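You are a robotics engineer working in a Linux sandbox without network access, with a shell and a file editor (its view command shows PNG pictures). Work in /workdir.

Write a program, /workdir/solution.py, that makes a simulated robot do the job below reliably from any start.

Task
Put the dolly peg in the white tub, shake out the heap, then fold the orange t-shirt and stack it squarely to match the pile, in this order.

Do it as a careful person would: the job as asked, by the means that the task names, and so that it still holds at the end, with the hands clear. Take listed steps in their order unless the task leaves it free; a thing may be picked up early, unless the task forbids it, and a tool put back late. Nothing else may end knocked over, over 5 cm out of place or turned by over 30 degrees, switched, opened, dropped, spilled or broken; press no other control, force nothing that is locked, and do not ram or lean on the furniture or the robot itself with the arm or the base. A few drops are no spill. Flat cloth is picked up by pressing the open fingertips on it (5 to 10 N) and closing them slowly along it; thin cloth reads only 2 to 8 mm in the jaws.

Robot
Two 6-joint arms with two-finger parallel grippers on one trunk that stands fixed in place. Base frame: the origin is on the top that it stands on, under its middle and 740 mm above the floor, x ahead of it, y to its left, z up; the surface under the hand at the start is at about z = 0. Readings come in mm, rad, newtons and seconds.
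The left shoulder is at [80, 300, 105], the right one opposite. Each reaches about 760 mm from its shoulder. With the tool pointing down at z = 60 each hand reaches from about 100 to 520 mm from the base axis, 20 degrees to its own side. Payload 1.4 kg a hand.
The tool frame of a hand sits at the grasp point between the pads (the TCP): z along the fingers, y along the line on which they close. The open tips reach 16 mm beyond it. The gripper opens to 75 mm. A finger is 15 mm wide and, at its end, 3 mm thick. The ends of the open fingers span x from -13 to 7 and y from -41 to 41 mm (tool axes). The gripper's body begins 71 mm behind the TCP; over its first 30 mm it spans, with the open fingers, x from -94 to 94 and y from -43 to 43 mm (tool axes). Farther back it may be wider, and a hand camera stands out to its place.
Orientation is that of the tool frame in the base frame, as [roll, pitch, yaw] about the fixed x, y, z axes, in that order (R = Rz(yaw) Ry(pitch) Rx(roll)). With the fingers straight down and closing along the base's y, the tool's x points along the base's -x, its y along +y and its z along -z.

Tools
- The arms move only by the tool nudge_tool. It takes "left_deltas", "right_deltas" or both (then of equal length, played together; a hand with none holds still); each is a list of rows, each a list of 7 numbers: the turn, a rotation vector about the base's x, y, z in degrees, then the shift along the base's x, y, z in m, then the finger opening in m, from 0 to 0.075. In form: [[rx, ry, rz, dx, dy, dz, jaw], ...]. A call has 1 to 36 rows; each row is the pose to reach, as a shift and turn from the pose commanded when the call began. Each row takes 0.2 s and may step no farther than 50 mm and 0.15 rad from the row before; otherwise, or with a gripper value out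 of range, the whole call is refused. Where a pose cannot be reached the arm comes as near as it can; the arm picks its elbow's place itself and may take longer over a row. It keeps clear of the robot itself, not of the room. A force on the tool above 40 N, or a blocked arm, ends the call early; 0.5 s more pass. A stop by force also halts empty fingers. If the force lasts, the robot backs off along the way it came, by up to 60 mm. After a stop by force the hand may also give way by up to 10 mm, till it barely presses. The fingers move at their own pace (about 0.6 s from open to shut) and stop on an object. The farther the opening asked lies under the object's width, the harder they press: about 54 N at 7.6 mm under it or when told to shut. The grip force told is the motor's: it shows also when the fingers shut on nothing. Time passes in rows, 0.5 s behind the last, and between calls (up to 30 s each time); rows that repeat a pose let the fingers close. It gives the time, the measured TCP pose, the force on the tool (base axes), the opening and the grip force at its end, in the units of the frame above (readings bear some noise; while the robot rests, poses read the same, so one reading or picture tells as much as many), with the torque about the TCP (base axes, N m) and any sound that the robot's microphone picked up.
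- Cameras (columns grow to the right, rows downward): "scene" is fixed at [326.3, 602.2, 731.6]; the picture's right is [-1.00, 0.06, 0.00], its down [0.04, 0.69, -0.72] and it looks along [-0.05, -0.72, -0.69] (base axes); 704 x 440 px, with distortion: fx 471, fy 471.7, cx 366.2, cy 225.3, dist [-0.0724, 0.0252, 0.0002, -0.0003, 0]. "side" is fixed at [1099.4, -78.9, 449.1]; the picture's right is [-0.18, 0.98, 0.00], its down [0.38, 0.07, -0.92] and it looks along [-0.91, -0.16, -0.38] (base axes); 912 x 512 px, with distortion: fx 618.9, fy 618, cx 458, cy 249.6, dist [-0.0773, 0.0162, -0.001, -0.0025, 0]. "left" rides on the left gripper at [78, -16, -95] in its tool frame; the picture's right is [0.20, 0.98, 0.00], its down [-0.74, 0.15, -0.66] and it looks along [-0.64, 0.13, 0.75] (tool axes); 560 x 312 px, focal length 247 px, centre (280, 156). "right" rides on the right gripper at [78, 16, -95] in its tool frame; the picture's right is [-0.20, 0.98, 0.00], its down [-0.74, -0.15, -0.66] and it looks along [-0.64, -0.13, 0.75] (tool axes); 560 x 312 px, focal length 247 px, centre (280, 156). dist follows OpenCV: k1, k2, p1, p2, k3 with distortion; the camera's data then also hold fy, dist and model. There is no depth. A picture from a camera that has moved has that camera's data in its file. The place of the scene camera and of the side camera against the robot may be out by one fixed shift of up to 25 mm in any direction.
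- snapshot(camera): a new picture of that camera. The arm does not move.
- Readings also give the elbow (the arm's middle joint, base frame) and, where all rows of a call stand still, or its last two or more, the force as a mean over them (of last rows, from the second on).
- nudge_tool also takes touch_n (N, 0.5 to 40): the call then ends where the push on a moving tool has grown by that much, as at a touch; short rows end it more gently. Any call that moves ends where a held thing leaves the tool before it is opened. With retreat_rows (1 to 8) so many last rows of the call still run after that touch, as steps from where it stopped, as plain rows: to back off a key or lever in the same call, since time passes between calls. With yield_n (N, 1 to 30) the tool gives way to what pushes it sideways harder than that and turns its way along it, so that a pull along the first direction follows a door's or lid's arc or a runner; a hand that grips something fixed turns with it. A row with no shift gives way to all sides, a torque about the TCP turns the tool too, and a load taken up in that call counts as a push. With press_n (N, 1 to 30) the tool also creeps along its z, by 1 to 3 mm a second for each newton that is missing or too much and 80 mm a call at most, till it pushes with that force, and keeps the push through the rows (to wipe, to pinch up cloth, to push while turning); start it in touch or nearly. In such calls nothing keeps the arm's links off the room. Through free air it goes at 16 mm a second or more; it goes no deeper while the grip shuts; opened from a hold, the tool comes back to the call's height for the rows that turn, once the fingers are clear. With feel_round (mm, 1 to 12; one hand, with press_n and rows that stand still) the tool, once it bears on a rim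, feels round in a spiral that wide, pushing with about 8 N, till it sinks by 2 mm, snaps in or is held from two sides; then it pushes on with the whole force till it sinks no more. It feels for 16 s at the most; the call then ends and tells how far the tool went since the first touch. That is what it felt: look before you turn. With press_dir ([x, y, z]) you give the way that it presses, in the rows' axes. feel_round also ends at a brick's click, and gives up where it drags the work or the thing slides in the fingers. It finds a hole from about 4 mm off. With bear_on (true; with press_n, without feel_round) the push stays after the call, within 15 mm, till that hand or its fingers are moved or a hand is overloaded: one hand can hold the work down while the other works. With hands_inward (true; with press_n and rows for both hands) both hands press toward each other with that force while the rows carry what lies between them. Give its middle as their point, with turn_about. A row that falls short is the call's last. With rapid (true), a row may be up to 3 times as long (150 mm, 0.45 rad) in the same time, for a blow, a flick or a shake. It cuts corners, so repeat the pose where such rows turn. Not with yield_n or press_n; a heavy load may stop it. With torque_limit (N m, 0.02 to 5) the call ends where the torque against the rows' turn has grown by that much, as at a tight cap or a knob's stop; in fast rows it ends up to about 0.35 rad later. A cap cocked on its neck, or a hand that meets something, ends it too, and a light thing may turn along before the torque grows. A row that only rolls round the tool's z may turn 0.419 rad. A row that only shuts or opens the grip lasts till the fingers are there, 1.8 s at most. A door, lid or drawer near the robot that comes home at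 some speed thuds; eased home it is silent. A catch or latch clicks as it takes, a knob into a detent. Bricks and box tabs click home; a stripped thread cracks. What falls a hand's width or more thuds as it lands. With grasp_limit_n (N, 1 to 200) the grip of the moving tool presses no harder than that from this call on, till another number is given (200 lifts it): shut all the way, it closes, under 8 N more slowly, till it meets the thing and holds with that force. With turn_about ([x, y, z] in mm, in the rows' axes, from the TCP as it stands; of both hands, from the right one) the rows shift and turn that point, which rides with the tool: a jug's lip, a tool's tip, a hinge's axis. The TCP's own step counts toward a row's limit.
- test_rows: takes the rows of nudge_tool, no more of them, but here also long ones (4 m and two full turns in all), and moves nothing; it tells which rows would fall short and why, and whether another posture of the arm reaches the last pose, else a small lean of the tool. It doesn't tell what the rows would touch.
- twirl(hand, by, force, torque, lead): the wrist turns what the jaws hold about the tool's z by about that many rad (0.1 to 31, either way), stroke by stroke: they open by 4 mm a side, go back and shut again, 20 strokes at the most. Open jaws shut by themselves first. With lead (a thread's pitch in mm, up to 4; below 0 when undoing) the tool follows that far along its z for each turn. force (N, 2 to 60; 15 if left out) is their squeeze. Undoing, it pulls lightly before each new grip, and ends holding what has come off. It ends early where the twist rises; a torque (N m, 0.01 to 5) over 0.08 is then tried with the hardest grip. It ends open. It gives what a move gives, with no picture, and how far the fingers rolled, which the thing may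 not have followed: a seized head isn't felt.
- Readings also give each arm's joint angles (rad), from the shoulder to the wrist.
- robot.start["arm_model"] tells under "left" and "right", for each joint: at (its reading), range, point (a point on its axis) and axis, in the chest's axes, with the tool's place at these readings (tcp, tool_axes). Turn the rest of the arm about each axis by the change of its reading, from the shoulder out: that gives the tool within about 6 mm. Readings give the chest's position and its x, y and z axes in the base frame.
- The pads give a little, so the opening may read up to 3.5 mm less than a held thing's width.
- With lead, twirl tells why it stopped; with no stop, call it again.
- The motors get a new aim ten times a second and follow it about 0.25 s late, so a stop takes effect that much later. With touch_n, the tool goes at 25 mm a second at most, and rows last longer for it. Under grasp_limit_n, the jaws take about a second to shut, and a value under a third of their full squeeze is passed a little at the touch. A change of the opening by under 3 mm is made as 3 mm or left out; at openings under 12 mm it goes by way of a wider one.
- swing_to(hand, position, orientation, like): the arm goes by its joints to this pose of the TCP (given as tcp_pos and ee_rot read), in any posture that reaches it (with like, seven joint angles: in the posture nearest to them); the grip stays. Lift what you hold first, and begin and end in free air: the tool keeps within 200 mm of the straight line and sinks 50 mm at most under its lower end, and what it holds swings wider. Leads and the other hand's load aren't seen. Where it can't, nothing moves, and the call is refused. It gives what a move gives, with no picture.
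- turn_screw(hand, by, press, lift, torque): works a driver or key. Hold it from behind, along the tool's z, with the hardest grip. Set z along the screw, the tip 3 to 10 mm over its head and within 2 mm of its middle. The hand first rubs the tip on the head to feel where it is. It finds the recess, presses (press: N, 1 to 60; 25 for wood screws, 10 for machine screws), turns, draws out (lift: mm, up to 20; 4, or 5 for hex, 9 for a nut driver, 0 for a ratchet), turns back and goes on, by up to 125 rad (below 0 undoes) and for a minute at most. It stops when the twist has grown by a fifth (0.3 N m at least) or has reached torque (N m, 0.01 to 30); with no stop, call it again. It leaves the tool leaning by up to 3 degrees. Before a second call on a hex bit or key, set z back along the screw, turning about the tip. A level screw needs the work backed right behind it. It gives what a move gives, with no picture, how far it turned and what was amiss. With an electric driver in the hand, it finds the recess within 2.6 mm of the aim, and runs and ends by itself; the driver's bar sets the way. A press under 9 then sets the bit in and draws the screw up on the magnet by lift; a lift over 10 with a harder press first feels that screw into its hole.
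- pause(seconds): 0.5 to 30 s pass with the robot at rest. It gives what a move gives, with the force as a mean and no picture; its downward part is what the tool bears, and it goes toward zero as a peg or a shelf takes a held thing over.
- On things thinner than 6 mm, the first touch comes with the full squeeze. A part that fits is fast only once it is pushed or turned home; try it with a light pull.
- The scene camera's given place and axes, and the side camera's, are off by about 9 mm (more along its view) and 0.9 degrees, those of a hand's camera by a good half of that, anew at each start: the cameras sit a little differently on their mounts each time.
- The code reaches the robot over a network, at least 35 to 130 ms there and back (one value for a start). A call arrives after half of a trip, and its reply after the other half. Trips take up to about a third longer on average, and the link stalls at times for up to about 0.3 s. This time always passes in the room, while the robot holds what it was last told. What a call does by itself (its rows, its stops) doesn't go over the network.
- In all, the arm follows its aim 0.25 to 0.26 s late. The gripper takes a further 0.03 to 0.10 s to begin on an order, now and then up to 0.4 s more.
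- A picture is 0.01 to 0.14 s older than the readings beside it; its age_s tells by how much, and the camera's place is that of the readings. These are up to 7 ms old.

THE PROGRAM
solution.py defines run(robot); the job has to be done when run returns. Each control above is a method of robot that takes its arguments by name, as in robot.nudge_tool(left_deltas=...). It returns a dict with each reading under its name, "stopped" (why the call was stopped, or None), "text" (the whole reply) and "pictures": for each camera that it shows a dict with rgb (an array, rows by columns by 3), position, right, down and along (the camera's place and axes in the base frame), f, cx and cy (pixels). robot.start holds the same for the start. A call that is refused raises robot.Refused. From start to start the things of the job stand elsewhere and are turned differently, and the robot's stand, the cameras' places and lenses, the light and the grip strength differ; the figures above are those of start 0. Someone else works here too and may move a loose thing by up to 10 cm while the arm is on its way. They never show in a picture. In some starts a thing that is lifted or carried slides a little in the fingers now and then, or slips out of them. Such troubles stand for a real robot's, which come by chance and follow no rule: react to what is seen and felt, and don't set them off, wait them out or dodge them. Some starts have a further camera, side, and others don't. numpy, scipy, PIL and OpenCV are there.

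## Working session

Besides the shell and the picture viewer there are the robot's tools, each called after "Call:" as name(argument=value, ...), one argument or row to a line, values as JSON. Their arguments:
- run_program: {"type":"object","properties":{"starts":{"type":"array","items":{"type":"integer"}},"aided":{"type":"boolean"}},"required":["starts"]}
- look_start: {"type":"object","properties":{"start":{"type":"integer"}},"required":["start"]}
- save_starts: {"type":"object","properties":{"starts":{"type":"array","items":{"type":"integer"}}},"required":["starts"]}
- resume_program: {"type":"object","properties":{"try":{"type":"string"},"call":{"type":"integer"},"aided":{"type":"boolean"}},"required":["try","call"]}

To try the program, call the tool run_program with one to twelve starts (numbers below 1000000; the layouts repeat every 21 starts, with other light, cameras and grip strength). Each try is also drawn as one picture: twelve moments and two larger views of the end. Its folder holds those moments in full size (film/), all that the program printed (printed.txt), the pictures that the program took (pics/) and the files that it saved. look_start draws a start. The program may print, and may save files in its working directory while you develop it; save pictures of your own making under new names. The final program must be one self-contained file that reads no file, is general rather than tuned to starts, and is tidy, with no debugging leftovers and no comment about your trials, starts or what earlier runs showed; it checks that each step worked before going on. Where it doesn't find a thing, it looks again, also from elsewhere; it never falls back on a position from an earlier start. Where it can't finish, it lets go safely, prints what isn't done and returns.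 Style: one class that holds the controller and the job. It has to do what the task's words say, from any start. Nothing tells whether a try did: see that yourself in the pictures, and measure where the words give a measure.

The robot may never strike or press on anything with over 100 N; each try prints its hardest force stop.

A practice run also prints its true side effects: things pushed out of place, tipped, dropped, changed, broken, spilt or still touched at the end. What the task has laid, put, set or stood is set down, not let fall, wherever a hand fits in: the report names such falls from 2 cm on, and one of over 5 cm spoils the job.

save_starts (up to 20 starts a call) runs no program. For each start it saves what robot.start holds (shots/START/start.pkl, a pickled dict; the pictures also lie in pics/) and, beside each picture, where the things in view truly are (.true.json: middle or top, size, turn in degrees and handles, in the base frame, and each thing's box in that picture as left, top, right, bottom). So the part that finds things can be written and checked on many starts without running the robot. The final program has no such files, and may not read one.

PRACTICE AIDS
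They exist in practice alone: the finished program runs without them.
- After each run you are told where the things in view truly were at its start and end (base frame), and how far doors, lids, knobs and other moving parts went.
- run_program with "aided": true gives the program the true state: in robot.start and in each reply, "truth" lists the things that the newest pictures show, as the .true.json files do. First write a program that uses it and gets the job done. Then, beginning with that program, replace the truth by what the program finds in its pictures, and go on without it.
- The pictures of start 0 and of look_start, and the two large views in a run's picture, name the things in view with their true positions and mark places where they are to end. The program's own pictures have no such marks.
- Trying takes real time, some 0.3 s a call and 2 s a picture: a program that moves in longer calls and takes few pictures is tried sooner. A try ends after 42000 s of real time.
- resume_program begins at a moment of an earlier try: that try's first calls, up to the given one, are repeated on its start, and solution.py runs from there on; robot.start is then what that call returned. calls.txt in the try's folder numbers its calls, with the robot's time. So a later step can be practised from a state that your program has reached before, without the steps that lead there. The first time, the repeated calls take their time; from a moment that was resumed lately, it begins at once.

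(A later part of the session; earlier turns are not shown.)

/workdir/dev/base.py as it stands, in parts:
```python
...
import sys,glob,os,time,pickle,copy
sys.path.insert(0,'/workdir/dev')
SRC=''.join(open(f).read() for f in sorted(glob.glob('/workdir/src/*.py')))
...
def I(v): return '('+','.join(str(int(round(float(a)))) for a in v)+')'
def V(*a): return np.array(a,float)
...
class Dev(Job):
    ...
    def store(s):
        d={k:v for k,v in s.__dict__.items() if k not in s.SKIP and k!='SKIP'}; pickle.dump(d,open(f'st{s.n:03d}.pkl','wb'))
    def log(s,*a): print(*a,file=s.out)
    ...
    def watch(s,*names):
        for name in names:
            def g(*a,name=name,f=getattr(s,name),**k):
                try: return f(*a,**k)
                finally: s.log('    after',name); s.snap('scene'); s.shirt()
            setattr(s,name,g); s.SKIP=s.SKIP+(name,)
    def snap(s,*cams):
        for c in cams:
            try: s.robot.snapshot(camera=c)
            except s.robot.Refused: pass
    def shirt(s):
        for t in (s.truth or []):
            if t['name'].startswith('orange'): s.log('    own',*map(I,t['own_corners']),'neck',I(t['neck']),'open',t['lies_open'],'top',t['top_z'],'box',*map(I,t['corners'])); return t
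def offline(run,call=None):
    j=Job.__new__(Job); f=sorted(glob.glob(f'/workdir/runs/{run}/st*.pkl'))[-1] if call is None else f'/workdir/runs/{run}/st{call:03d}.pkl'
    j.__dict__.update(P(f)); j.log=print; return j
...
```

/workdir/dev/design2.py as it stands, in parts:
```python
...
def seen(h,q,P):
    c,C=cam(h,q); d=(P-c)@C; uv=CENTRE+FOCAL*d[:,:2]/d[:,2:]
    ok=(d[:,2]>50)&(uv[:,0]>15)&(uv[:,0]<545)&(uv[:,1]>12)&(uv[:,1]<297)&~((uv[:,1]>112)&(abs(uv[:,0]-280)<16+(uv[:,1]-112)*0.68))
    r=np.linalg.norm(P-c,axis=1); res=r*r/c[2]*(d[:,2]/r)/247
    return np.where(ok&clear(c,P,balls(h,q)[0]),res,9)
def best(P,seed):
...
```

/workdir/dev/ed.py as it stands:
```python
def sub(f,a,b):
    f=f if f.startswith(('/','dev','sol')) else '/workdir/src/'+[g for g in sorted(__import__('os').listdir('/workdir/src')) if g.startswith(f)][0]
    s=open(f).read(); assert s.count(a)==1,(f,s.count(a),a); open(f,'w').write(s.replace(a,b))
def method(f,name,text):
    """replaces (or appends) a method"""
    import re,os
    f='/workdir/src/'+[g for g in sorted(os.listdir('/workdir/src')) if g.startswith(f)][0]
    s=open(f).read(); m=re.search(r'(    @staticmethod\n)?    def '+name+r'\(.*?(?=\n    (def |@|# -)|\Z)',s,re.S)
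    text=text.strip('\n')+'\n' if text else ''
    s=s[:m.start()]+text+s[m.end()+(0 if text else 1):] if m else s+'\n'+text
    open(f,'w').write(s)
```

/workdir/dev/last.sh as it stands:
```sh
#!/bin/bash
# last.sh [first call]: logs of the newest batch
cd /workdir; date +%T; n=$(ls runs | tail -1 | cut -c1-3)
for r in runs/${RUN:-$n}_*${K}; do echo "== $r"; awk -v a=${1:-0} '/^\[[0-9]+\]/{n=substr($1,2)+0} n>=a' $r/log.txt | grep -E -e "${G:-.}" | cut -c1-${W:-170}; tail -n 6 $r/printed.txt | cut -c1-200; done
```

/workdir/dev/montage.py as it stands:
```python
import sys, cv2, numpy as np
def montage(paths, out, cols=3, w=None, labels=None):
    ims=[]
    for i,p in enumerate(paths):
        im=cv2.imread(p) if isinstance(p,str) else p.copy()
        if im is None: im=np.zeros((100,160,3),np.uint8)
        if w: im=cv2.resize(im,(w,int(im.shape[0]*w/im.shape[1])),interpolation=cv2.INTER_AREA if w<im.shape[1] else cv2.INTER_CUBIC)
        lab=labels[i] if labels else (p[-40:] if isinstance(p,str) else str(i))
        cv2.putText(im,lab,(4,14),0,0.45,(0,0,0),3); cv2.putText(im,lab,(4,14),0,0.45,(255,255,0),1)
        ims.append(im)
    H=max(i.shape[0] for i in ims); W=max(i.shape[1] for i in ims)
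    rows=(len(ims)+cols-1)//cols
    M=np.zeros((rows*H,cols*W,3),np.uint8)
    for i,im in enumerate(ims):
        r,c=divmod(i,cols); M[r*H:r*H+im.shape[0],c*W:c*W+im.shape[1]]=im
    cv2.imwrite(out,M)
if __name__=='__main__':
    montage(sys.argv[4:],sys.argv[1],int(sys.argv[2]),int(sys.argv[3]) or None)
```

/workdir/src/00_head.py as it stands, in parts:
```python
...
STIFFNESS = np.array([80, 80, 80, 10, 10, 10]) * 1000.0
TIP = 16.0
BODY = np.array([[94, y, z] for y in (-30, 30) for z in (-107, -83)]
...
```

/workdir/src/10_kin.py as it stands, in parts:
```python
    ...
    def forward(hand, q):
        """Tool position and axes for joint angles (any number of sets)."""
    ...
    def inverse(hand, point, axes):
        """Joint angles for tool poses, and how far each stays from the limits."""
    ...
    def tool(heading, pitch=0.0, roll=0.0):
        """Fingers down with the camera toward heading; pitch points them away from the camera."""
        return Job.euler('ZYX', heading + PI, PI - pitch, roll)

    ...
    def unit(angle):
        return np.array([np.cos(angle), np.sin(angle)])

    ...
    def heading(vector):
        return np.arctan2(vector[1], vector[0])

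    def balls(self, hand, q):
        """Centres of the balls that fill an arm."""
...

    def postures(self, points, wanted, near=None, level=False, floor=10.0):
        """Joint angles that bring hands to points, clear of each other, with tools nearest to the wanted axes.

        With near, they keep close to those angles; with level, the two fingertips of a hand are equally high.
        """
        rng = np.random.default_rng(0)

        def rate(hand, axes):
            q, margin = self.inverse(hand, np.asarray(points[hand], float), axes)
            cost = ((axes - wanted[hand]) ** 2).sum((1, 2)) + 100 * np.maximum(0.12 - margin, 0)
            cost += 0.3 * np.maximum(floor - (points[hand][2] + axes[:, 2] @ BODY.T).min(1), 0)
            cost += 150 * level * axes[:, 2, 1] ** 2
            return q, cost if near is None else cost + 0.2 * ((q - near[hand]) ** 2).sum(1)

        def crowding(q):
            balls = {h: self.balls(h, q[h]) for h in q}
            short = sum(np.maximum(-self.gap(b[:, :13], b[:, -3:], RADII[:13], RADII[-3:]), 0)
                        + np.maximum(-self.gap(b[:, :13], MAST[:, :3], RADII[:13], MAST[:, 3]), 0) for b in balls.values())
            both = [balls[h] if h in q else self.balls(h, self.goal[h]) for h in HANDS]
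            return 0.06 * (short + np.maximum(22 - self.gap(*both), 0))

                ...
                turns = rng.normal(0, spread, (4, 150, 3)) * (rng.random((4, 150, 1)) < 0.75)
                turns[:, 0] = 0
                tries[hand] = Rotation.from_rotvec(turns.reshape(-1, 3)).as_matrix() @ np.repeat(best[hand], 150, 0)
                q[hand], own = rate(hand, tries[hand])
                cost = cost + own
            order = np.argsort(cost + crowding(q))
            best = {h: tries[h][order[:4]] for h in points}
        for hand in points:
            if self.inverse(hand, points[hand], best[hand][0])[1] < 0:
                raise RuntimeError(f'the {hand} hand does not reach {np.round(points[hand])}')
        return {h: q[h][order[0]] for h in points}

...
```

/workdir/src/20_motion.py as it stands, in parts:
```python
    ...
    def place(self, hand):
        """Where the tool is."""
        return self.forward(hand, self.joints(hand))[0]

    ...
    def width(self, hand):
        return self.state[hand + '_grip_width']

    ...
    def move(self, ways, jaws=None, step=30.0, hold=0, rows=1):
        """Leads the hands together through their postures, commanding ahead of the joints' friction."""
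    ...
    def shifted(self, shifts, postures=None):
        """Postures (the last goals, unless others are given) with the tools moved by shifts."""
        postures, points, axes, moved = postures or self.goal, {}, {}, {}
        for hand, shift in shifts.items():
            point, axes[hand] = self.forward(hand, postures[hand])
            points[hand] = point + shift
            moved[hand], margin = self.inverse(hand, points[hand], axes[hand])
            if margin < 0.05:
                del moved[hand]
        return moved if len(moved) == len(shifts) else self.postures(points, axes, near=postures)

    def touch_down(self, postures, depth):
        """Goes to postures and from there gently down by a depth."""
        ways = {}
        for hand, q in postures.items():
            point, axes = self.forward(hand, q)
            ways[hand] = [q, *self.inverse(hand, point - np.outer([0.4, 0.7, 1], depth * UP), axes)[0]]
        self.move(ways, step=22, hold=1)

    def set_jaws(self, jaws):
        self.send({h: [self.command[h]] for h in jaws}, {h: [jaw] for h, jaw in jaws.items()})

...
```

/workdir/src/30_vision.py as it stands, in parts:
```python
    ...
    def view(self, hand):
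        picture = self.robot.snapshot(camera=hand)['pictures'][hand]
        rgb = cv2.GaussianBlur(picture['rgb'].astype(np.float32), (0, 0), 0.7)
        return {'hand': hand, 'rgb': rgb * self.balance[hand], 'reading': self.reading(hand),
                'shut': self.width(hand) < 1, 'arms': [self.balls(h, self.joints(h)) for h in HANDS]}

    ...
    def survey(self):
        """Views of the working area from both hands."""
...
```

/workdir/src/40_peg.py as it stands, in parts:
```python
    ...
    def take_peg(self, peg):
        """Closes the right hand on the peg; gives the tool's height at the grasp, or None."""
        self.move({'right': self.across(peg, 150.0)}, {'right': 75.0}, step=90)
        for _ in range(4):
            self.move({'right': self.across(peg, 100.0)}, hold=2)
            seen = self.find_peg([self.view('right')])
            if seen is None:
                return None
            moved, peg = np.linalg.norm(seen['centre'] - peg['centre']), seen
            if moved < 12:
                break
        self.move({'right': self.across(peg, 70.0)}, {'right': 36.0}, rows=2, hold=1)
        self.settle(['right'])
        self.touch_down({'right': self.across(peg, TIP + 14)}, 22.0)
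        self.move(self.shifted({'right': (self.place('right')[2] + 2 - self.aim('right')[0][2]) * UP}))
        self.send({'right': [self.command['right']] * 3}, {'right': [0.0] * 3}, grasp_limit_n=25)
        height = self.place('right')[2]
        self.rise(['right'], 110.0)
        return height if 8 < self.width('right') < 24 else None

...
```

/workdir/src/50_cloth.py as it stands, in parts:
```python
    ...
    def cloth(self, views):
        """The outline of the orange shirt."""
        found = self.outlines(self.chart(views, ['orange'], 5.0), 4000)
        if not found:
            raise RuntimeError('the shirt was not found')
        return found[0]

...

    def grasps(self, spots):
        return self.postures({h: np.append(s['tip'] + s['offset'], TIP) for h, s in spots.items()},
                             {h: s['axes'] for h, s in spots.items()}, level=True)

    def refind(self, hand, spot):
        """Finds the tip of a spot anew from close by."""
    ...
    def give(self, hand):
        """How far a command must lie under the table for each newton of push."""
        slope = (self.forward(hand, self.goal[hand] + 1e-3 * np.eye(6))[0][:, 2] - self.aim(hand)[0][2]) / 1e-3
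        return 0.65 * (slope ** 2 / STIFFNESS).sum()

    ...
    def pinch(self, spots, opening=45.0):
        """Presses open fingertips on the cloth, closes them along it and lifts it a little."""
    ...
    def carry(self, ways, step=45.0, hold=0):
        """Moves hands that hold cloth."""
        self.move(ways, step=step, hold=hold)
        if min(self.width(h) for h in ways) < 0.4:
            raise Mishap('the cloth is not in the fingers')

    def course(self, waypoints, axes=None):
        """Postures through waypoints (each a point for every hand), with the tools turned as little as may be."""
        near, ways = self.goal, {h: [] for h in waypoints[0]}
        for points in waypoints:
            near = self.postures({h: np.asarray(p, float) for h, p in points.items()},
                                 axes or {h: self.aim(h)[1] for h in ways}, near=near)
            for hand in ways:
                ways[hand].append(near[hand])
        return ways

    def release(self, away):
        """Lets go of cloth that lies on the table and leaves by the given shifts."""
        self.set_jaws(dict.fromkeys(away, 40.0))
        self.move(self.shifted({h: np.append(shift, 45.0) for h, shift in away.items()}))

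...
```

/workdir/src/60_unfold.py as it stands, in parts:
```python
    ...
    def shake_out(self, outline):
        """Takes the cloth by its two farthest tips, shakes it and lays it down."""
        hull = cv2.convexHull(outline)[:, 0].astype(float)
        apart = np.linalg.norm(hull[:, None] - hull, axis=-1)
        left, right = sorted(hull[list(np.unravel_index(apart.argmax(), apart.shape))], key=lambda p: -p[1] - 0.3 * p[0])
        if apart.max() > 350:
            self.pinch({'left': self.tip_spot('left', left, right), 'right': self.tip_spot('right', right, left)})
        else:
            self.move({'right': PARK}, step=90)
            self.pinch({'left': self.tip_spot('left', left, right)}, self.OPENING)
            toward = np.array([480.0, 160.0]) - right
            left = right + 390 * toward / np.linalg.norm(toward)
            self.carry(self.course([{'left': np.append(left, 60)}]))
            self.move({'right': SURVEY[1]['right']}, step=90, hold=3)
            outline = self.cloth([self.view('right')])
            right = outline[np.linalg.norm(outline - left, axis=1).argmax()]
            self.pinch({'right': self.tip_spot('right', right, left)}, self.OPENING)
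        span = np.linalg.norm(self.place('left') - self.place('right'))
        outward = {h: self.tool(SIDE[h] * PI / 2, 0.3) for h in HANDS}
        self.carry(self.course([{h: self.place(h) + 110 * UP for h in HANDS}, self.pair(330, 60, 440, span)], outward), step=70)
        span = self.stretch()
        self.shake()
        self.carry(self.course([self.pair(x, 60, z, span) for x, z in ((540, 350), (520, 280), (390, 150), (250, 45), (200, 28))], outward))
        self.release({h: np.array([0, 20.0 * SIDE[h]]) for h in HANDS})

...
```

View /workdir/view/a.png

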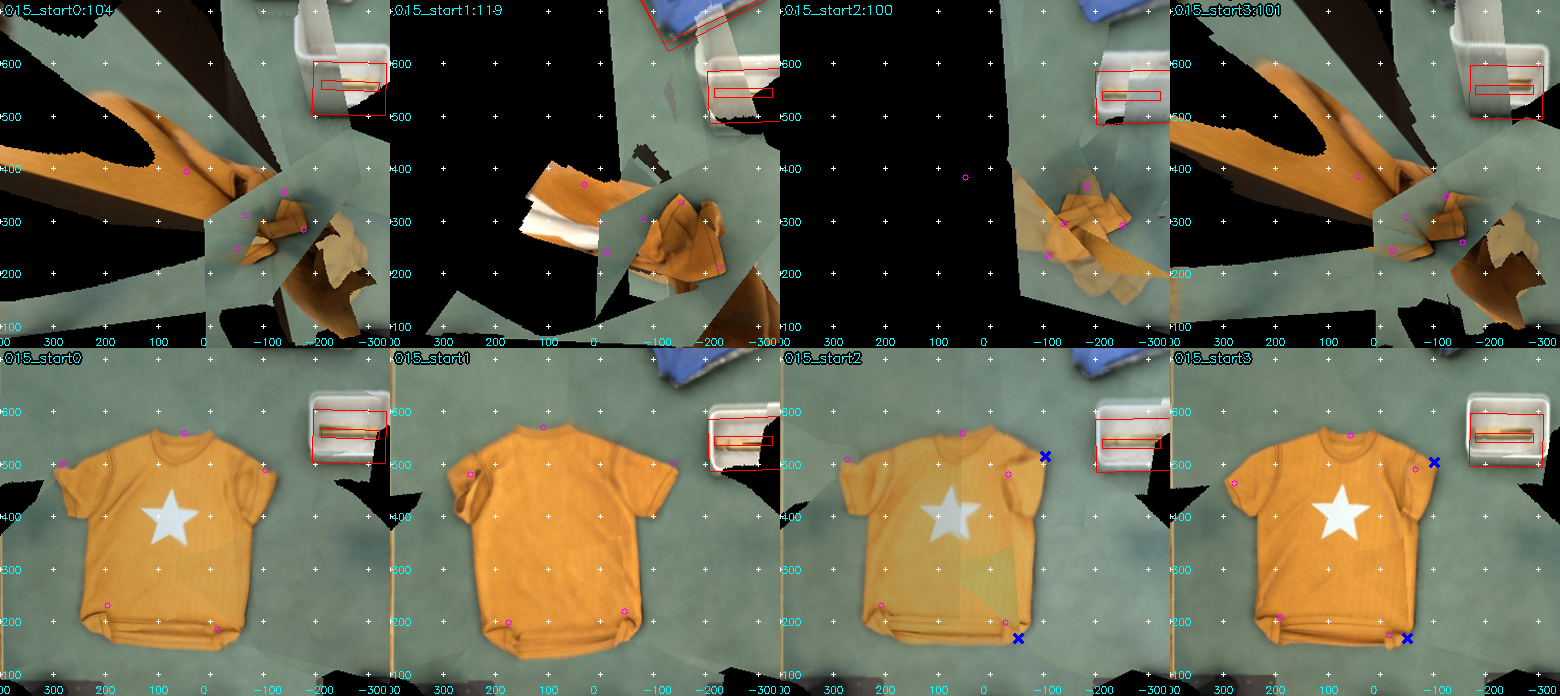

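```bash
cd /workdir; python3 - <<'E'
import sys; sys.path.insert(0,'/workdir/dev')
from ed import *
sub('10','def postures(self, points, wanted, near=None, level=False, floor=10.0):','def postures(self, points, wanted, near=None, level=False, floor=10.0, ahead=0.0):')
sub('10','''with level, the two fingertips of a hand are equally high.
''','''with level, the two fingertips of a hand are equally high;
        with ahead, the points lie that far beyond the grasp points.
''')
sub('10','''            q, margin = self.inverse(hand, np.asarray(points[hand], float), axes)
''','''            point = points[hand] - ahead * axes[..., 2]
            q, margin = self.inverse(hand, point, axes)
''')
sub('10',"(points[hand][2] + axes[:, 2] @ BODY.T)","(point[:, 2:] + axes[:, 2] @ BODY.T)")
sub('10',"self.inverse(hand, points[hand], best[hand][0])[1] < 0","self.inverse(hand, points[hand] - ahead * best[hand][0][:, 2], best[hand][0])[1] < 0")
sub('40','''            if seen is None:
                return None
            moved, peg''','''            if seen is None or np.linalg.norm(seen['centre'] - peg['centre']) > 120:
                return None
            moved, peg''')
method('50','spot','''
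    def spot(self, hand, tip, out, offset, closing, lean=(0.0, 0.0)):
        """A grasp at an offset from a tip of the outline; out leads off the cloth, closing is the fingers' line."""
        natural = self.heading(tip - [BASE_X, SIDE[hand] * BASE_Y]) + PI - 0.45 * SIDE[hand]
        camera = self.heading(closing) + PI / 2
        camera += PI * (np.cos(camera - natural) < 0)
        return {'tip': np.array(tip, float), 'out': out / np.linalg.norm(out), 'offset': offset,
                'axes': self.leaning(self.tool(camera), lean)}

    @staticmethod
    def leaning(axes, lean):
        """Tool axes tipped so that the fingers point toward a level vector, by its length in rad."""
        return Rotation.from_rotvec([lean[1], -lean[0], 0]).as_matrix() @ axes

    def fingertips(self, hand):
        point, axes = self.aim(hand)
        return point + TIP * axes[:, 2]
''')
method('50','grasps','''
    def grasps(self, spots):
        return self.postures({h: np.append(s['tip'] + s['offset'], 0) for h, s in spots.items()},
                             {h: s['axes'] for h, s in spots.items()}, level=True, ahead=TIP)
''')
method('50','course','''
    def course(self, waypoints, axes=None):
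        """Postures that take the fingertips through waypoints (each a point for every hand).

        The tools keep near to the axes, which are given once or for each waypoint, else near to their present ones.
        """
        near, ways = self.goal, {h: [] for h in waypoints[0]}
        axes = axes or {h: self.aim(h)[1] for h in ways}
        for points, wanted in zip(waypoints, axes if isinstance(axes, list) else [axes] * len(waypoints)):
            near = self.postures(points, wanted, near=near, ahead=TIP)
            for hand in ways:
                ways[hand].append(near[hand])
        return ways
''')
sub('60',"((540, 350), (520, 280), (390, 150), (250, 45), (200, 28))","((540, 335), (520, 265), (390, 135), (250, 30), (200, 12))")
E
cat > src/70_fold.py <<'E'

    # ---- Folding ----

    def measure(self, outline):
        """The frame of a shirt that lies with its neck far: the hem's middle, the axes (left, ahead), the outline in them."""
        points, turn = outline.astype(float), 0.0
        for _ in range(3):
            axes = np.array([self.unit(turn + PI / 2), self.unit(turn)])
            u, v = axes @ points.T
            band = (v > v.min() + 60) & (v < v.min() + 200)
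            middle = (u[band].min() + u[band].max()) / 2
            sides = [np.polyfit(v[band & side], u[band & side], 1) for side in (u > middle, u < middle)]
            turn += np.arctan(np.mean(sides, 0)[0])
        middle = np.polyval(np.mean(sides, 0), v.min() + 130)
        hem = np.median(v[(v < v.min() + 60) & (abs(u - middle) < 70)])
        return {'origin': np.array([middle, hem]) @ axes, 'axes': axes, 'u': u - middle, 'v': v - hem,
                'width': np.polyval(sides[0] - sides[1], v.min() + 130), 'length': np.percentile(v, 98) - hem}

    @staticmethod
    def edge(shirt, side, v):
        """How far to a side the outline lies at a distance from the hem."""
        return (side * shirt['u'][abs(shirt['v'] - v) < 4]).max()

    def turn_over(self, ends, swing, height=0.7):
        """Carries the held edge in an arc to its ends, tipping the tools back toward the fold by an angle."""
        starts, waypoints, axes = {h: self.fingertips(h)[:2] for h in ends}, [], []
        for part in np.linspace(0, 1, 7)[2:]:
            waypoints.append({})
            axes.append({})
            for hand, end in ends.items():
                way = end - starts[hand]
                z = height * np.linalg.norm(way) / 2 * np.sin(PI * part) + 14 * part
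                waypoints[-1][hand] = np.append(starts[hand] + way * (1 - np.cos(PI * part)) / 2, z)
                axes[-1][hand] = self.leaning(self.aim(hand)[1], -swing * part * way / np.linalg.norm(way))
        self.carry(self.course(waypoints, axes), step=30, hold=1)
        self.set_jaws(dict.fromkeys(ends, 25.0))
        away = {h: np.append(ends[h] - starts[h], 0) / np.linalg.norm(ends[h] - starts[h]) for h in ends}
        first = self.shifted({h: 25 * away[h] + 8 * UP for h in ends})
        second = self.shifted({h: 35 * away[h] + 60 * UP for h in ends})
        self.move({h: [first[h], second[h]] for h in ends})

    def fold_side(self, shirt, side, line):
        """Folds a side with its sleeve over the back, along a line that far from the middle."""
        far, near = HANDS if side > 0 else HANDS[::-1]
        (left, ahead), u, v = shirt['axes'], side * shirt['u'], shirt['v']
        out, sleeve = side * left, np.where(v > 250, u + 0.5 * v, 0).argmax()
        tips = {near: (self.edge(shirt, side, self.HEMV), self.HEMV), far: (u[sleeve], v[sleeve])}
        places = {h: shirt['origin'] + a * out + b * ahead for h, (a, b) in tips.items()}
        closing = out if self.ACROSS else ahead
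        spots = {near: self.spot(near, places[near], out, -self.INSET * out, closing, -self.LEAN * out),
                 far: self.spot(far, places[far], out + 0.5 * ahead, -26 * out - 16 * ahead, closing, -self.LEAN * out)}
        self.pinch(spots, self.OPENING)
        ends = {}
        for hand, spot in spots.items():
            flap = tips[hand][0] + spot['offset'] @ out - line
            ends[hand] = spot['tip'] + spot['offset'] - (2 * flap - self.LOSS) * out
        self.turn_over(ends, self.SWING)
E
cat >> dev/base.py <<'E'
def variant():
    """takes the next entry of /workdir/queue.txt"""
    import fcntl
    with open('/workdir/queue.txt','r+') as f:
        fcntl.flock(f,fcntl.LOCK_EX); l=f.read().strip().split('\n'); f.seek(0); f.truncate(); f.write('\n'.join(l[1:])+'\n')
    print(l[0]); return eval('dict('+l[0]+')')
E
cat > solution.py <<'E'
import sys; sys.path.insert(0,'/workdir/dev')
from base import *
def run(robot):
    j=Dev(robot,('015_start1',150)); j.__dict__.update(variant()); j.log(time.ctime())
    j.watch('turn_over')
    try:
        for side in (-1,1):
            s=j.measure(j.cloth(j.survey())); j.log('shirt',I(s['origin']),s['axes'][1],s['width'],s['length'])
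            j.fold_side(s,side,92 if side<0 else 184-s['width']/2)
        s=j.measure(j.cloth(j.survey())); j.log('shirt',I(s['origin']),s['axes'][1],s['width'],s['length'])
    except RuntimeError as e: print(e); j.snap('scene','side')
    j.store(); j.log(time.ctime())
E
cat > /tmp/q <<'E'
ACROSS=0,INSET=14,HEMV=50,OPENING=36,LEAN=0.3,SWING=1.3,LOSS=6
ACROSS=1,INSET=23,HEMV=45,OPENING=32,LEAN=0,SWING=0.7,LOSS=15
E
cp /tmp/q queue.txt; for i in 1 2; do python3 dev/mock.py 1 015_start1 150 2>&1 | grep -v '^low' | tail -3; cut -c1-150 /tmp/mock_start1/log.txt | sed 's/e([^)]*) F([^)]*)//g' | tail -n +4 | head -12; done; cp /tmp/q queue.txt
```

```text
mock ok 1 7 s
ACROSS=0,INSET=14,HEMV=50,OPENING=36,LEAN=0.3,SWING=1.3,LOSS=6
the cloth is not where it was seen
shirt (130,76) [1.   0.01] 322.31321309747955 440.7807546004738
[157] pinch<fold_side t=7/1  |l (182,-58,61)  w=75.0 |r (499,-137,58)  w=75.0
    refind left (181,-72) (0,0)
Thu Dec 31 20:33:14 2026
mock ok 1 8 s
ACROSS=1,INSET=23,HEMV=45,OPENING=32,LEAN=0,SWING=0.7,LOSS=15
the cloth is not where it was seen
shirt (130,76) [1.   0.01] 322.31321309747955 440.7807546004738
[157] pinch<fold_side t=8/1  |l (177,-58,62)  w=75.0 |r (494,-132,69)  w=75.0
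    refind left (176,-80) (0,0)
Thu Dec 31 20:33:15 2026
```

Call:
resume_program(
  try="015_start1",
  call=150,
  aided=true,
)

```text
start 1: the program ran to its end; ended at 179 s after 9 calls; force stops 0; side effects: none; picture: runs/016_start1/film.png
truly, at the start (base frame, mm): dolly peg middle [451.0, -272.0, 9.0], turned 3.0 degrees; dolly tub top [538.0, -276.0, 4.0], turned 2.0 degrees; orange t-shirt middle [236.0, -197.0, 32.0], its own corners (two of the hem, then the upper outer ends) [[240.0, -276.0, 1.0], [231.0, -204.0, 1.0], [334.0, -148.0, 1.0], [159.0, -252.0, 1.0]], the middle of its top edge [258.0, -113.0, 5.0], 21% lying open; white tub middle [538.0, -276.0, 23.0], turned 2.0 degrees; brass thumb nut middle [500.0, 336.0, -185.0], turned -180.0 degrees; brass thumb nut middle [554.0, 336.0, -185.0], turned -180.0 degrees; fretwork board middle [527.0, 228.0, -190.0], turned 180.0 degrees; brass thumb nut middle [608.0, 336.0, -185.0], turned -180.0 degrees; folded blue t-shirt middle [761.0, -186.0, 31.0], turned 28.0 degrees; folded white t-shirt middle [773.0, -184.0, 10.0], turned 25.0 degrees
truly, at the end (base frame, mm): dolly peg middle [543.0, -272.0, 13.0], turned 0.0 degrees; dolly tub top [538.0, -276.0, 4.0], turned 2.0 degrees; orange t-shirt middle [372.0, 87.0, 5.0], its own corners (two of the hem, then the upper outer ends) [[219.0, -45.0, 17.0], [199.0, 175.0, 15.0], [481.0, 248.0, 34.0], [501.0, -139.0, 7.0]], the middle of its top edge [569.0, 108.0, 2.0], 91% lying open; white tub middle [538.0, -276.0, 23.0], turned 2.0 degrees; folded blue t-shirt middle [761.0, -186.0, 31.0], turned 28.0 degrees; folded white t-shirt middle [773.0, -184.0, 10.0], turned 25.0 degrees
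ACROSS=0,INSET=14,HEMV=50,OPENING=36,LEAN=0.3,SWING=1.3,LOSS=6
a move was cut short
```

Call:
resume_program(
  try="015_start1",
  call=150,
  aided=true,
)

```text
start 1: the program ran to its end; ended at 211 s after 31 calls; force stops 0; side effects: none; picture: runs/017_start1/film.png
truly, at the start (base frame, mm): dolly peg middle [451.0, -272.0, 9.0], turned 3.0 degrees; dolly tub top [538.0, -276.0, 4.0], turned 2.0 degrees; orange t-shirt middle [236.0, -197.0, 32.0], its own corners (two of the hem, then the upper outer ends) [[240.0, -276.0, 1.0], [231.0, -204.0, 1.0], [334.0, -148.0, 1.0], [159.0, -252.0, 1.0]], the middle of its top edge [258.0, -113.0, 5.0], 21% lying open; white tub middle [538.0, -276.0, 23.0], turned 2.0 degrees; brass thumb nut middle [500.0, 336.0, -185.0], turned -180.0 degrees; brass thumb nut middle [554.0, 336.0, -185.0], turned -180.0 degrees; fretwork board middle [527.0, 228.0, -190.0], turned 180.0 degrees; brass thumb nut middle [608.0, 336.0, -185.0], turned -180.0 degrees; folded blue t-shirt middle [761.0, -186.0, 31.0], turned 28.0 degrees; folded white t-shirt middle [773.0, -184.0, 10.0], turned 25.0 degrees
truly, at the end (base frame, mm): dolly peg middle [543.0, -272.0, 13.0], turned 0.0 degrees; dolly tub top [538.0, -276.0, 4.0], turned 2.0 degrees; orange t-shirt middle [367.0, 116.0, 7.0], its own corners (two of the hem, then the upper outer ends) [[187.0, 20.0, 12.0], [198.0, 174.0, 15.0], [481.0, 248.0, 34.0], [477.0, 140.0, 32.0]], the middle of its top edge [567.0, 106.0, 2.0], 69% lying open; brass thumb nut middle [500.0, 336.0, -185.0], turned -180.0 degrees; fretwork board middle [527.0, 228.0, -190.0], turned 180.0 degrees; brass thumb nut middle [554.0, 336.0, -185.0], turned -180.0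 degrees; brass thumb nut middle [608.0, 336.0, -185.0], turned -180.0 degrees
ACROSS=1,INSET=23,HEMV=45,OPENING=32,LEAN=0,SWING=0.7,LOSS=15
a move was cut short
```

```bash
cd /workdir; for r in 016 017; do head -1 runs/${r}_start1/log.txt; tail -1 runs/${r}_start1/log.txt; done; RUN=016 W=220 dev/last.sh 157;  W=220 dev/last.sh 157 | grep -v -e touch_d -e 'press<'; S=1.6 X='(100,640)' Y='(-200,360)' python3 dev/sv.py 017_start1:178; python3 dev/montage.py view/a.png 2 0 view/a.png $(ls runs/017_start1/p*side.png)
```

```text
Thu Dec 31 20:42:35 2026
Thu Dec 31 20:42:44 2026
Thu Dec 31 20:43:18 2026
Thu Dec 31 20:45:22 2026
20:46:15
== runs/016_start1
[157] pinch<fold_side t=179/7  |l (196,-71,139) e(0,0,0) F(-2,5,-2) w=69.1 |r (473,-126,137) e(0,0,0) F(-5,-1,-2) w=69.1
     > left hand out of reach, approached as far as the arm can: row 12 (row 12: the arm would meet the other arm; short by 32.0 mm and 0.157 rad)
     > right hand out of reach, approached as far as the arm can: row 12 (row 12: the arm would meet the other arm; short by 33.0 mm and 0.087 rad)
Thu Dec 31 20:42:44 2026
ACROSS=0,INSET=14,HEMV=50,OPENING=36,LEAN=0.3,SWING=1.3,LOSS=6
a move was cut short
20:46:15
== runs/017_start1
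[157] pinch<fold_side t=181/8  |l (191,-54,68) e(1,0,-3) F(0,-1,1) w=75.0 |r (466,-123,70) e(-3,-1,-1) F(0,0,1) w=75.0
    refind left (192,-76) (14,-7)
    refind right (488,-146) (1,0)
[160] pinch<fold_side t=183/10  |l (204,-63,51) e(1,-3,0) F(-2,4,0) w=32.6 |r (471,-122,52) e(1,-1,1) F(-4,-2,0) w=32.3
[163] pinch<fold_side t=188/43  |l (205,-60,14) e(1,0,11) F(0,0,9) w=3.3 |r (468,-118,19) e(-2,4,13) F(2,0,10) w=2.0
[164] pinch<fold_side t=189/51  |l (204,-60,36) e(0,1,-5) F(0,0,-2) w=3.3 |r (471,-119,48) e(1,3,7) F(-3,-1,0) w=2.0
[165] turn_over<fold_side t=193/81  |l (199,-1,28) e(1,0,0) F(1,-3,1) w=3.1 |r (439,121,34) e(2,2,7) F(-4,-6,0) w=2.0
[166] set_jaws<turn_over t=194/89  |l (198,-1,27) e(0,-1,0) F(1,-2,0) w=25.1 |r (443,126,34) e(6,6,8) F(-4,-7,-1) w=24.9
[167] turn_over<fold_side t=195/100  |l (196,33,92) e(1,-1,4) F(1,1,-3) w=25.1 |r (436,159,90) e(2,4,3) F(2,1,-1) w=24.9
    after turn_over
    own (187,20,12) (198,174,15) (481,248,34) (467,144,37) neck (567,106,2) open 0.69 top 41.0 box (167,-22,4) (582,53,2) (483,288,6) (165,200,8)
[169] rise<survey t=197/106  |l (193,28,176) e(-1,-6,6) F(2,1,-2) w=25.1 |r (436,157,172) e(2,3,2) F(0,-1,-1) w=24.9
[170] survey t=201/109  |l (337,247,359) e(2,1,-1) F(0,-2,-1) w=0.0 |r (333,-115,335) e(-1,0,-3) F(4,0,2) w=0.0
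[173] survey t=203/111  |l (384,230,306) e(-1,1,-4) F(0,1,-2) w=0.0 |r (338,-212,308) e(-1,1,2) F(-1,1,-2) w=0.0
shirt (130,85) [0.99 0.16] 253.37979203401252 439.3449120801906
[176] pinch<fold_side t=209/117  |r (149,179,66) e(-4,-1,-3) F(-1,-1,5) w=74.8 |l (461,267,71) e(-4,3,0) F(-1,0,1) w=75.0
    refind right (157,205) (19,23)
    refind left (476,292) (-1,-6)
[179] pinch<fold_side t=211/122  |r (162,190,62) e(0,0,0) F(1,-5,-1) w=64.0 |l (471,264,61) e(0,0,0) F(7,0,1) w=64.0
     > right hand out of reach, approached as far as the arm can: row 2 (row 2: the arm would meet the other arm; short by 6.0 mm and 0.087 rad)
Thu Dec 31 20:45:22 2026
ACROSS=1,INSET=23,HEMV=45,OPENING=32,LEAN=0,SWING=0.7,LOSS=15
a move was cut short
```

View /workdir/view/a.png

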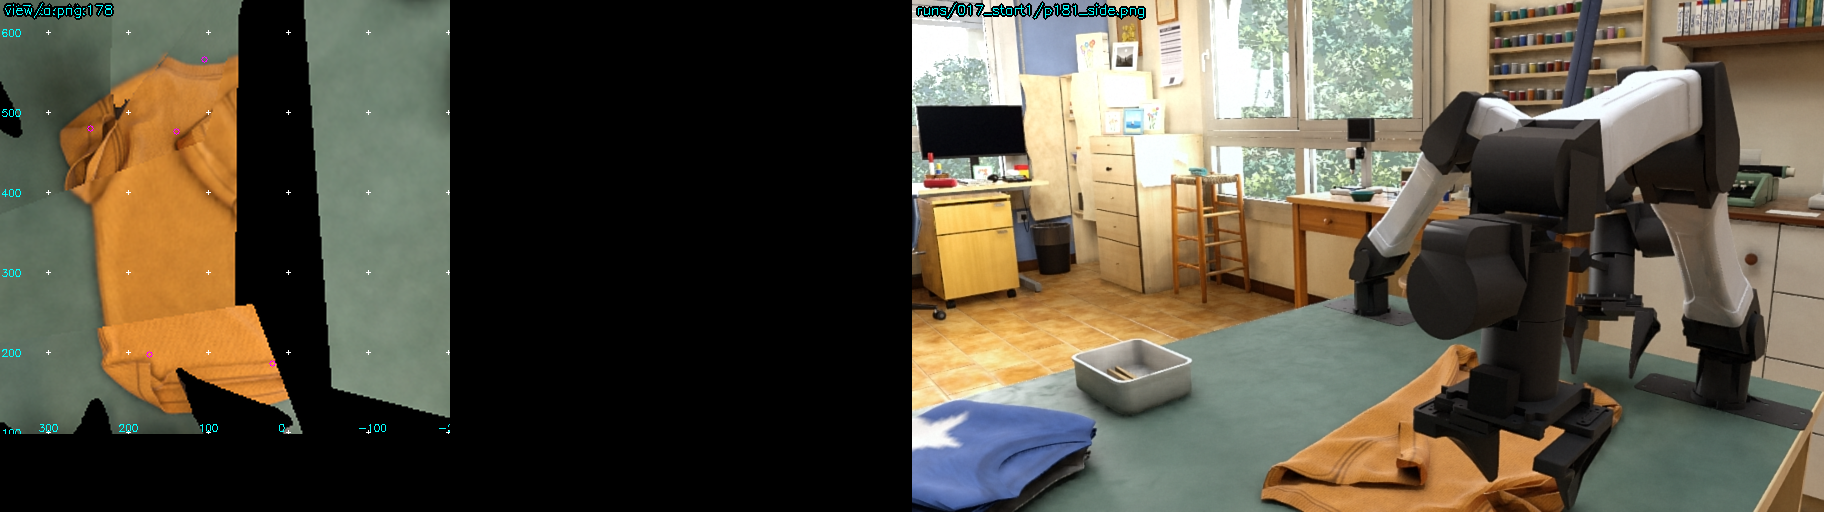

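```bash
cd /workdir; cat > /tmp/t.py <<'E'
import sys; sys.path.insert(0,'/workdir/dev')
from base import *
def rep(j,q):
    b=[j.balls(h,V(*q[h])) for h in HANDS]; d=np.linalg.norm(b[0][:,None]-b[1],axis=-1)-RADII[:,None]-RADII; i=np.unravel_index(d.argmin(),d.shape)
    print(round(d.min()),i,I(b[0][i[0]]),I(b[1][i[1]]),{h:(np.round(q[h],2).tolist(),I(j.forward(h,q[h])[0]),I(100*j.forward(h,q[h])[1][:,2])) for h in HANDS})
for run,c in (('016_start1',157),('017_start1',179),('017_start1',178)):
    j=offline(run,c); rep(j,j.command)
j=offline('016_start1',156); s={'left':j.spot('left',V(181,-72),V(0,-1),V(0,14),V(1,0),V(0,.3)),'right':j.spot('right',V(488,-146),V(0,-1),V(-16,26),V(1,0),V(0,.3))}
g=j.grasps(s); rep(j,g)
for z in (55,130): rep(j,j.shifted(dict.fromkeys(HANDS,z*UP),g))
E
python3 /tmp/t.py; S=1.6 X='(100,640)' Y='(-200,360)' python3 dev/sv.py 017_start1:156 017_start1:175
```

```text
14 (np.int64(11), np.int64(16)) (237,-155,339) (206,-253,325) {'left': ([1.2, 0.47, 1.15, 1.3, 1.48, -0.19], '(199,-74,143)', '(0,-24,-97)'), 'right': ([0.31, 0.52, 1.14, 1.19, 1.09, -1.27], '(483,-123,140)', '(10,52,-85)')}
25 (np.int64(19), np.int64(2)) (80,299,105) (87,204,129) {'left': ([0.06, 0.68, 1.15, 1.23, 1.55, 0.1], '(474,266,65)', '(9,-3,-100)'), 'right': ([1.56, 0.68, 1.3, 0.91, 1.93, -1.81], '(163,199,66)', '(36,24,-90)')}
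42 (np.int64(19), np.int64(2)) (80,299,105) (67,184,110) {'left': ([0.06, 0.77, 0.99, 1.41, 1.55, 0.12], '(464,267,68)', '(-3,-2,-100)'), 'right': ([1.62, 0.61, 1.51, 0.74, 2.09, -1.91], '(154,187,61)', '(49,27,-83)')}
22 (np.int64(12), np.int64(16)) (189,-153,239) (224,-244,310) {'left': ([1.29, 0.87, 1.08, 1.4, 1.62, -0.22], '(181,-61,16)', '(-1,21,-98)'), 'right': ([0.33, 0.62, 1.45, 0.88, 1.15, -1.13], '(471,-127,14)', '(3,44,-90)')}
22 (np.int64(11), np.int64(17)) (221,-199,231) (154,-268,255) {'left': ([1.26, 0.7, 1.1, 1.41, 1.54, -0.2], '(181,-61,71)', '(-5,7,-100)'), 'right': ([0.32, 0.49, 1.45, 0.91, 1.15, -1.09], '(471,-127,69)', '(12,48,-87)')}
22 (np.int64(11), np.int64(15)) (224,-159,332) (244,-247,354) {'left': ([1.23, 0.5, 1.11, 1.41, 1.47, -0.24], '(181,-61,146)', '(-6,-16,-99)'), 'right': ([0.28, 0.41, 1.3, 1.06, 1.03, -1.12], '(471,-127,144)', '(15,58,-80)')}
```

View /workdir/view/a.png

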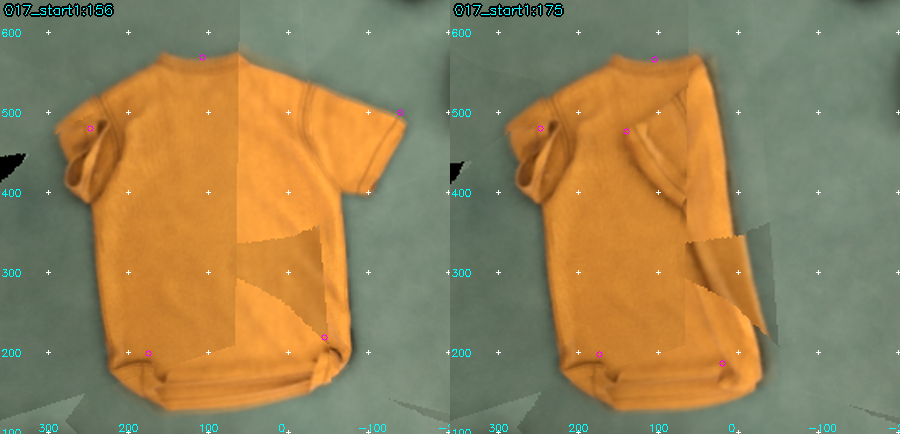

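```bash
cd /workdir; python3 - <<'E'
import sys; sys.path.insert(0,'/workdir/dev')
from ed import *
sub('10','np.maximum(22 - self.gap(*both), 0)','np.maximum(CLEAR - self.gap(*both), 0)')
sub('00','TIP = 16.0','TIP, CLEAR = 16.0, 40.0')
sub('20','''        return moved if len(moved) == len(shifts) else self.postures(points, axes, near=postures)''',
'''        if len(moved) == len(shifts) and self.gap(*(self.balls(h, {**self.goal, **moved}[h]) for h in HANDS)) > CLEAR - 6:
            return moved
        return self.postures(points, axes, near=postures)''')
E
cat > solution.py <<'E'
import sys; sys.path.insert(0,'/workdir/dev')
from base import *
def wedge(j,h,edge,inward,lean,force,depth,w=36,sign=1):
    inward=V(*inward,0); z=inward*np.sin(lean)-UP*np.cos(lean); low=-inward*np.cos(lean)-UP*np.sin(lean)
    R=np.c_[np.cross(sign*low,z),sign*low,z]
    def q(s,up,w):
        q,m=j.inverse(h,V(*edge,up)+s*inward-TIP*z-(w/2+3)*low,R); assert m>0.02,(q,m); return q
    j.move({h:[q(-25,110,w),q(-22,30,w)]},{h:w},step=70,hold=1)
    j.touch_down({h:q(-20,14,w)},22)
    z0=j.place(h)[2]-j.aim(h)[0][2]-8; up=z0-force*j.give(h); j.log('contact',z0,up)
    j.move({h:[q(-20,up,w),q(depth,up,w)]},step=12,hold=1); j.view(h); j.snap('side')
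    j.move({h:q(depth,up,0)},{h:0},rows=4,hold=2)
    j.move({h:q(depth,25,0)},hold=1); j.view(h); j.snap('side'); j.log('WIDTH',j.width(h))
    j.move({h:q(depth,3,0)}); j.move({h:q(depth,3,16)},{h:16},hold=1); j.move({h:[q(-25,3,16),q(-25,110,16)]})
def run(robot):
    j=Dev(robot,('015_start1',150))
    try:
        j.move({'left':PARK},step=90)
        wedge(j,'right',(260,-76),(0,1),0.95,3,30)
        wedge(j,'right',(350,-72),(0,1),1.12,3,30)
    except RuntimeError as e: print(e); j.snap('scene','side')
    j.store()
E
python3 dev/mock.py 1 015_start1 150 2>&1 | tail -3
```

```text
    q,m=j.inverse(h,V(*edge,up)+s*inward-TIP*z-(w/2+3)*low,R); assert m>0.02,(q,m); return q
                                                                      ^^^^^^
AssertionError: (array([ 0.39, -0.54,  2.48,  0.72,  0.72, -2.53]), np.float64(-0.4738273343047368))
```

```bash
cd /workdir; sed -i 's/w=36,sign=1/w=36,sign=-1/' solution.py; python3 dev/mock.py 1 015_start1 150 2>&1 | tail -3
```

```text
low right (353,-55,-15) -25
low right (354,-55,9) 0
mock ok 1 24 s
```

```bash
cd /workdir; sed -i 's/1.12,3,30/1.06,5,30/' solution.py
```

```text
(no output)
```

Call:
resume_program(
  try="015_start1",
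  call=150,
)

```text
start 1: the program ran to its end; ended at 197 s after 25 calls; force stops 0; side effects: none; picture: runs/018_start1/film.png
truly, at the start (base frame, mm): dolly peg middle [451.0, -272.0, 9.0], turned 3.0 degrees; dolly tub top [538.0, -276.0, 4.0], turned 2.0 degrees; orange t-shirt middle [236.0, -197.0, 32.0], its own corners (two of the hem, then the upper outer ends) [[240.0, -276.0, 1.0], [231.0, -204.0, 1.0], [334.0, -148.0, 1.0], [159.0, -252.0, 1.0]], the middle of its top edge [258.0, -113.0, 5.0], 21% lying open; white tub middle [538.0, -276.0, 23.0], turned 2.0 degrees; brass thumb nut middle [500.0, 336.0, -185.0], turned -180.0 degrees; brass thumb nut middle [554.0, 336.0, -185.0], turned -180.0 degrees; fretwork board middle [527.0, 228.0, -190.0], turned 180.0 degrees; brass thumb nut middle [608.0, 336.0, -185.0], turned -180.0 degrees; folded blue t-shirt middle [761.0, -186.0, 31.0], turned 28.0 degrees; folded white t-shirt middle [773.0, -184.0, 10.0], turned 25.0 degrees
truly, at the end (base frame, mm): dolly peg middle [543.0, -272.0, 13.0], turned 0.0 degrees; dolly tub top [538.0, -276.0, 4.0], turned 2.0 degrees; orange t-shirt middle [362.0, 85.0, 5.0], its own corners (two of the hem, then the upper outer ends) [[199.0, -43.0, 21.0], [199.0, 175.0, 15.0], [479.0, 242.0, 33.0], [454.0, -140.0, 6.0]], the middle of its top edge [555.0, 95.0, 2.0], 88% lying open; white tub middle [538.0, -276.0, 23.0], turned 2.0 degrees; folded blue t-shirt middle [761.0, -186.0, 31.0], turned 28.0 degrees; folded white t-shirt middle [773.0, -184.0, 10.0], turned 25.0 degrees
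```

```bash
cd /workdir; W=140 dev/last.sh; python3 - <<'E'
import sys,glob,cv2; sys.path.insert(0,'/workdir/dev')
from montage import montage
fs=sorted(glob.glob('runs/018_start1/p*.png')); ims=[cv2.imread(f) for f in fs]
montage([i[200:460,250:700] if i.shape[1]>600 else i[:260,60:510] for i in ims],'view/a.png',4,400,[f[-14:] for f in fs])
E
```

```text
20:51:12
== runs/018_start1
[151]  t=173/1  |l (229,368,335) e(-4,-5,0) F(1,-2,3) w=0.0
[152] wedge t=175/3  |r (260,-100,53) e(0,-1,-4) F(1,-1,1) w=36.1
[153] touch_down<wedge t=177/4  |r (260,-95,28) e(0,2,10) F(-1,-4,8) w=35.6
contact 1.5018541603342896 -4.438612644074015
[154] wedge t=179/9  |r (269,-46,29) e(9,1,7) F(-2,-4,3) w=35.9
[157] wedge t=181/20  |r (263,-51,16) e(3,6,9) F(-1,1,4) w=3.1
[158] wedge t=182/25  |r (257,-55,41) e(-3,2,5) F(0,1,-2) w=3.1
WIDTH 3.1
[161] wedge t=183/32  |r (253,-57,18) e(-7,0,3) F(0,1,3) w=3.3
[162] wedge t=184/36  |r (259,-52,22) e(-1,0,1) F(1,0,-2) w=16.1
[163] wedge t=186/41  |r (265,-107,129) e(5,0,1) F(0,1,-1) w=16.1
[164] wedge t=187/42  |r (347,-97,53) e(-3,1,-4) F(1,0,2) w=35.9
[165] touch_down<wedge t=189/46  |r (350,-94,27) e(0,1,9) F(0,-3,5) w=35.6
contact 1.108398421401617 -11.169990961618053
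[166] wedge t=191/56  |r (358,-51,28) e(8,-5,13) F(0,-9,8) w=35.6
[169] wedge t=192/71  |r (355,-50,13) e(5,4,14) F(1,0,5) w=2.9
[170] wedge t=194/78  |r (348,-53,38) e(-2,1,2) F(-1,1,-3) w=2.9
WIDTH 2.9
[173] wedge t=195/86  |r (349,-53,17) e(-1,1,3) F(0,0,2) w=2.9
[174] wedge t=196/92  |r (349,-48,22) e(-1,2,2) F(1,0,-1) w=15.8
[175] wedge t=197/99  |r (353,-108,126) e(3,-2,-1) F(0,1,-2) w=15.8
```

View /workdir/view/a.png

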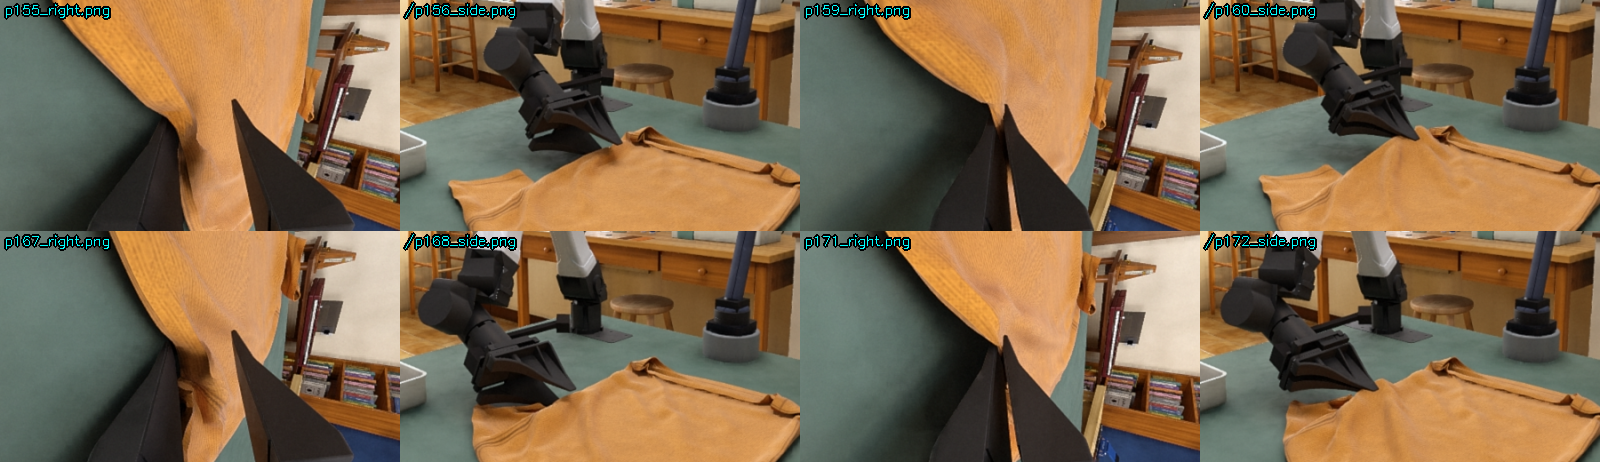

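```bash
cd /workdir; python3 - <<'E'
import sys,glob,cv2; sys.path.insert(0,'/workdir/dev')
from montage import montage
fs=sorted(glob.glob('runs/018_start1/p*.png')); ims=[cv2.imread(f) for f in fs]
montage([i[290:420,380:550] if i.shape[1]>600 else i[80:240,170:380] for i in ims],'view/a.png',4,400,[f[-14:] for f in fs])
E
```

```text
(no output)
```

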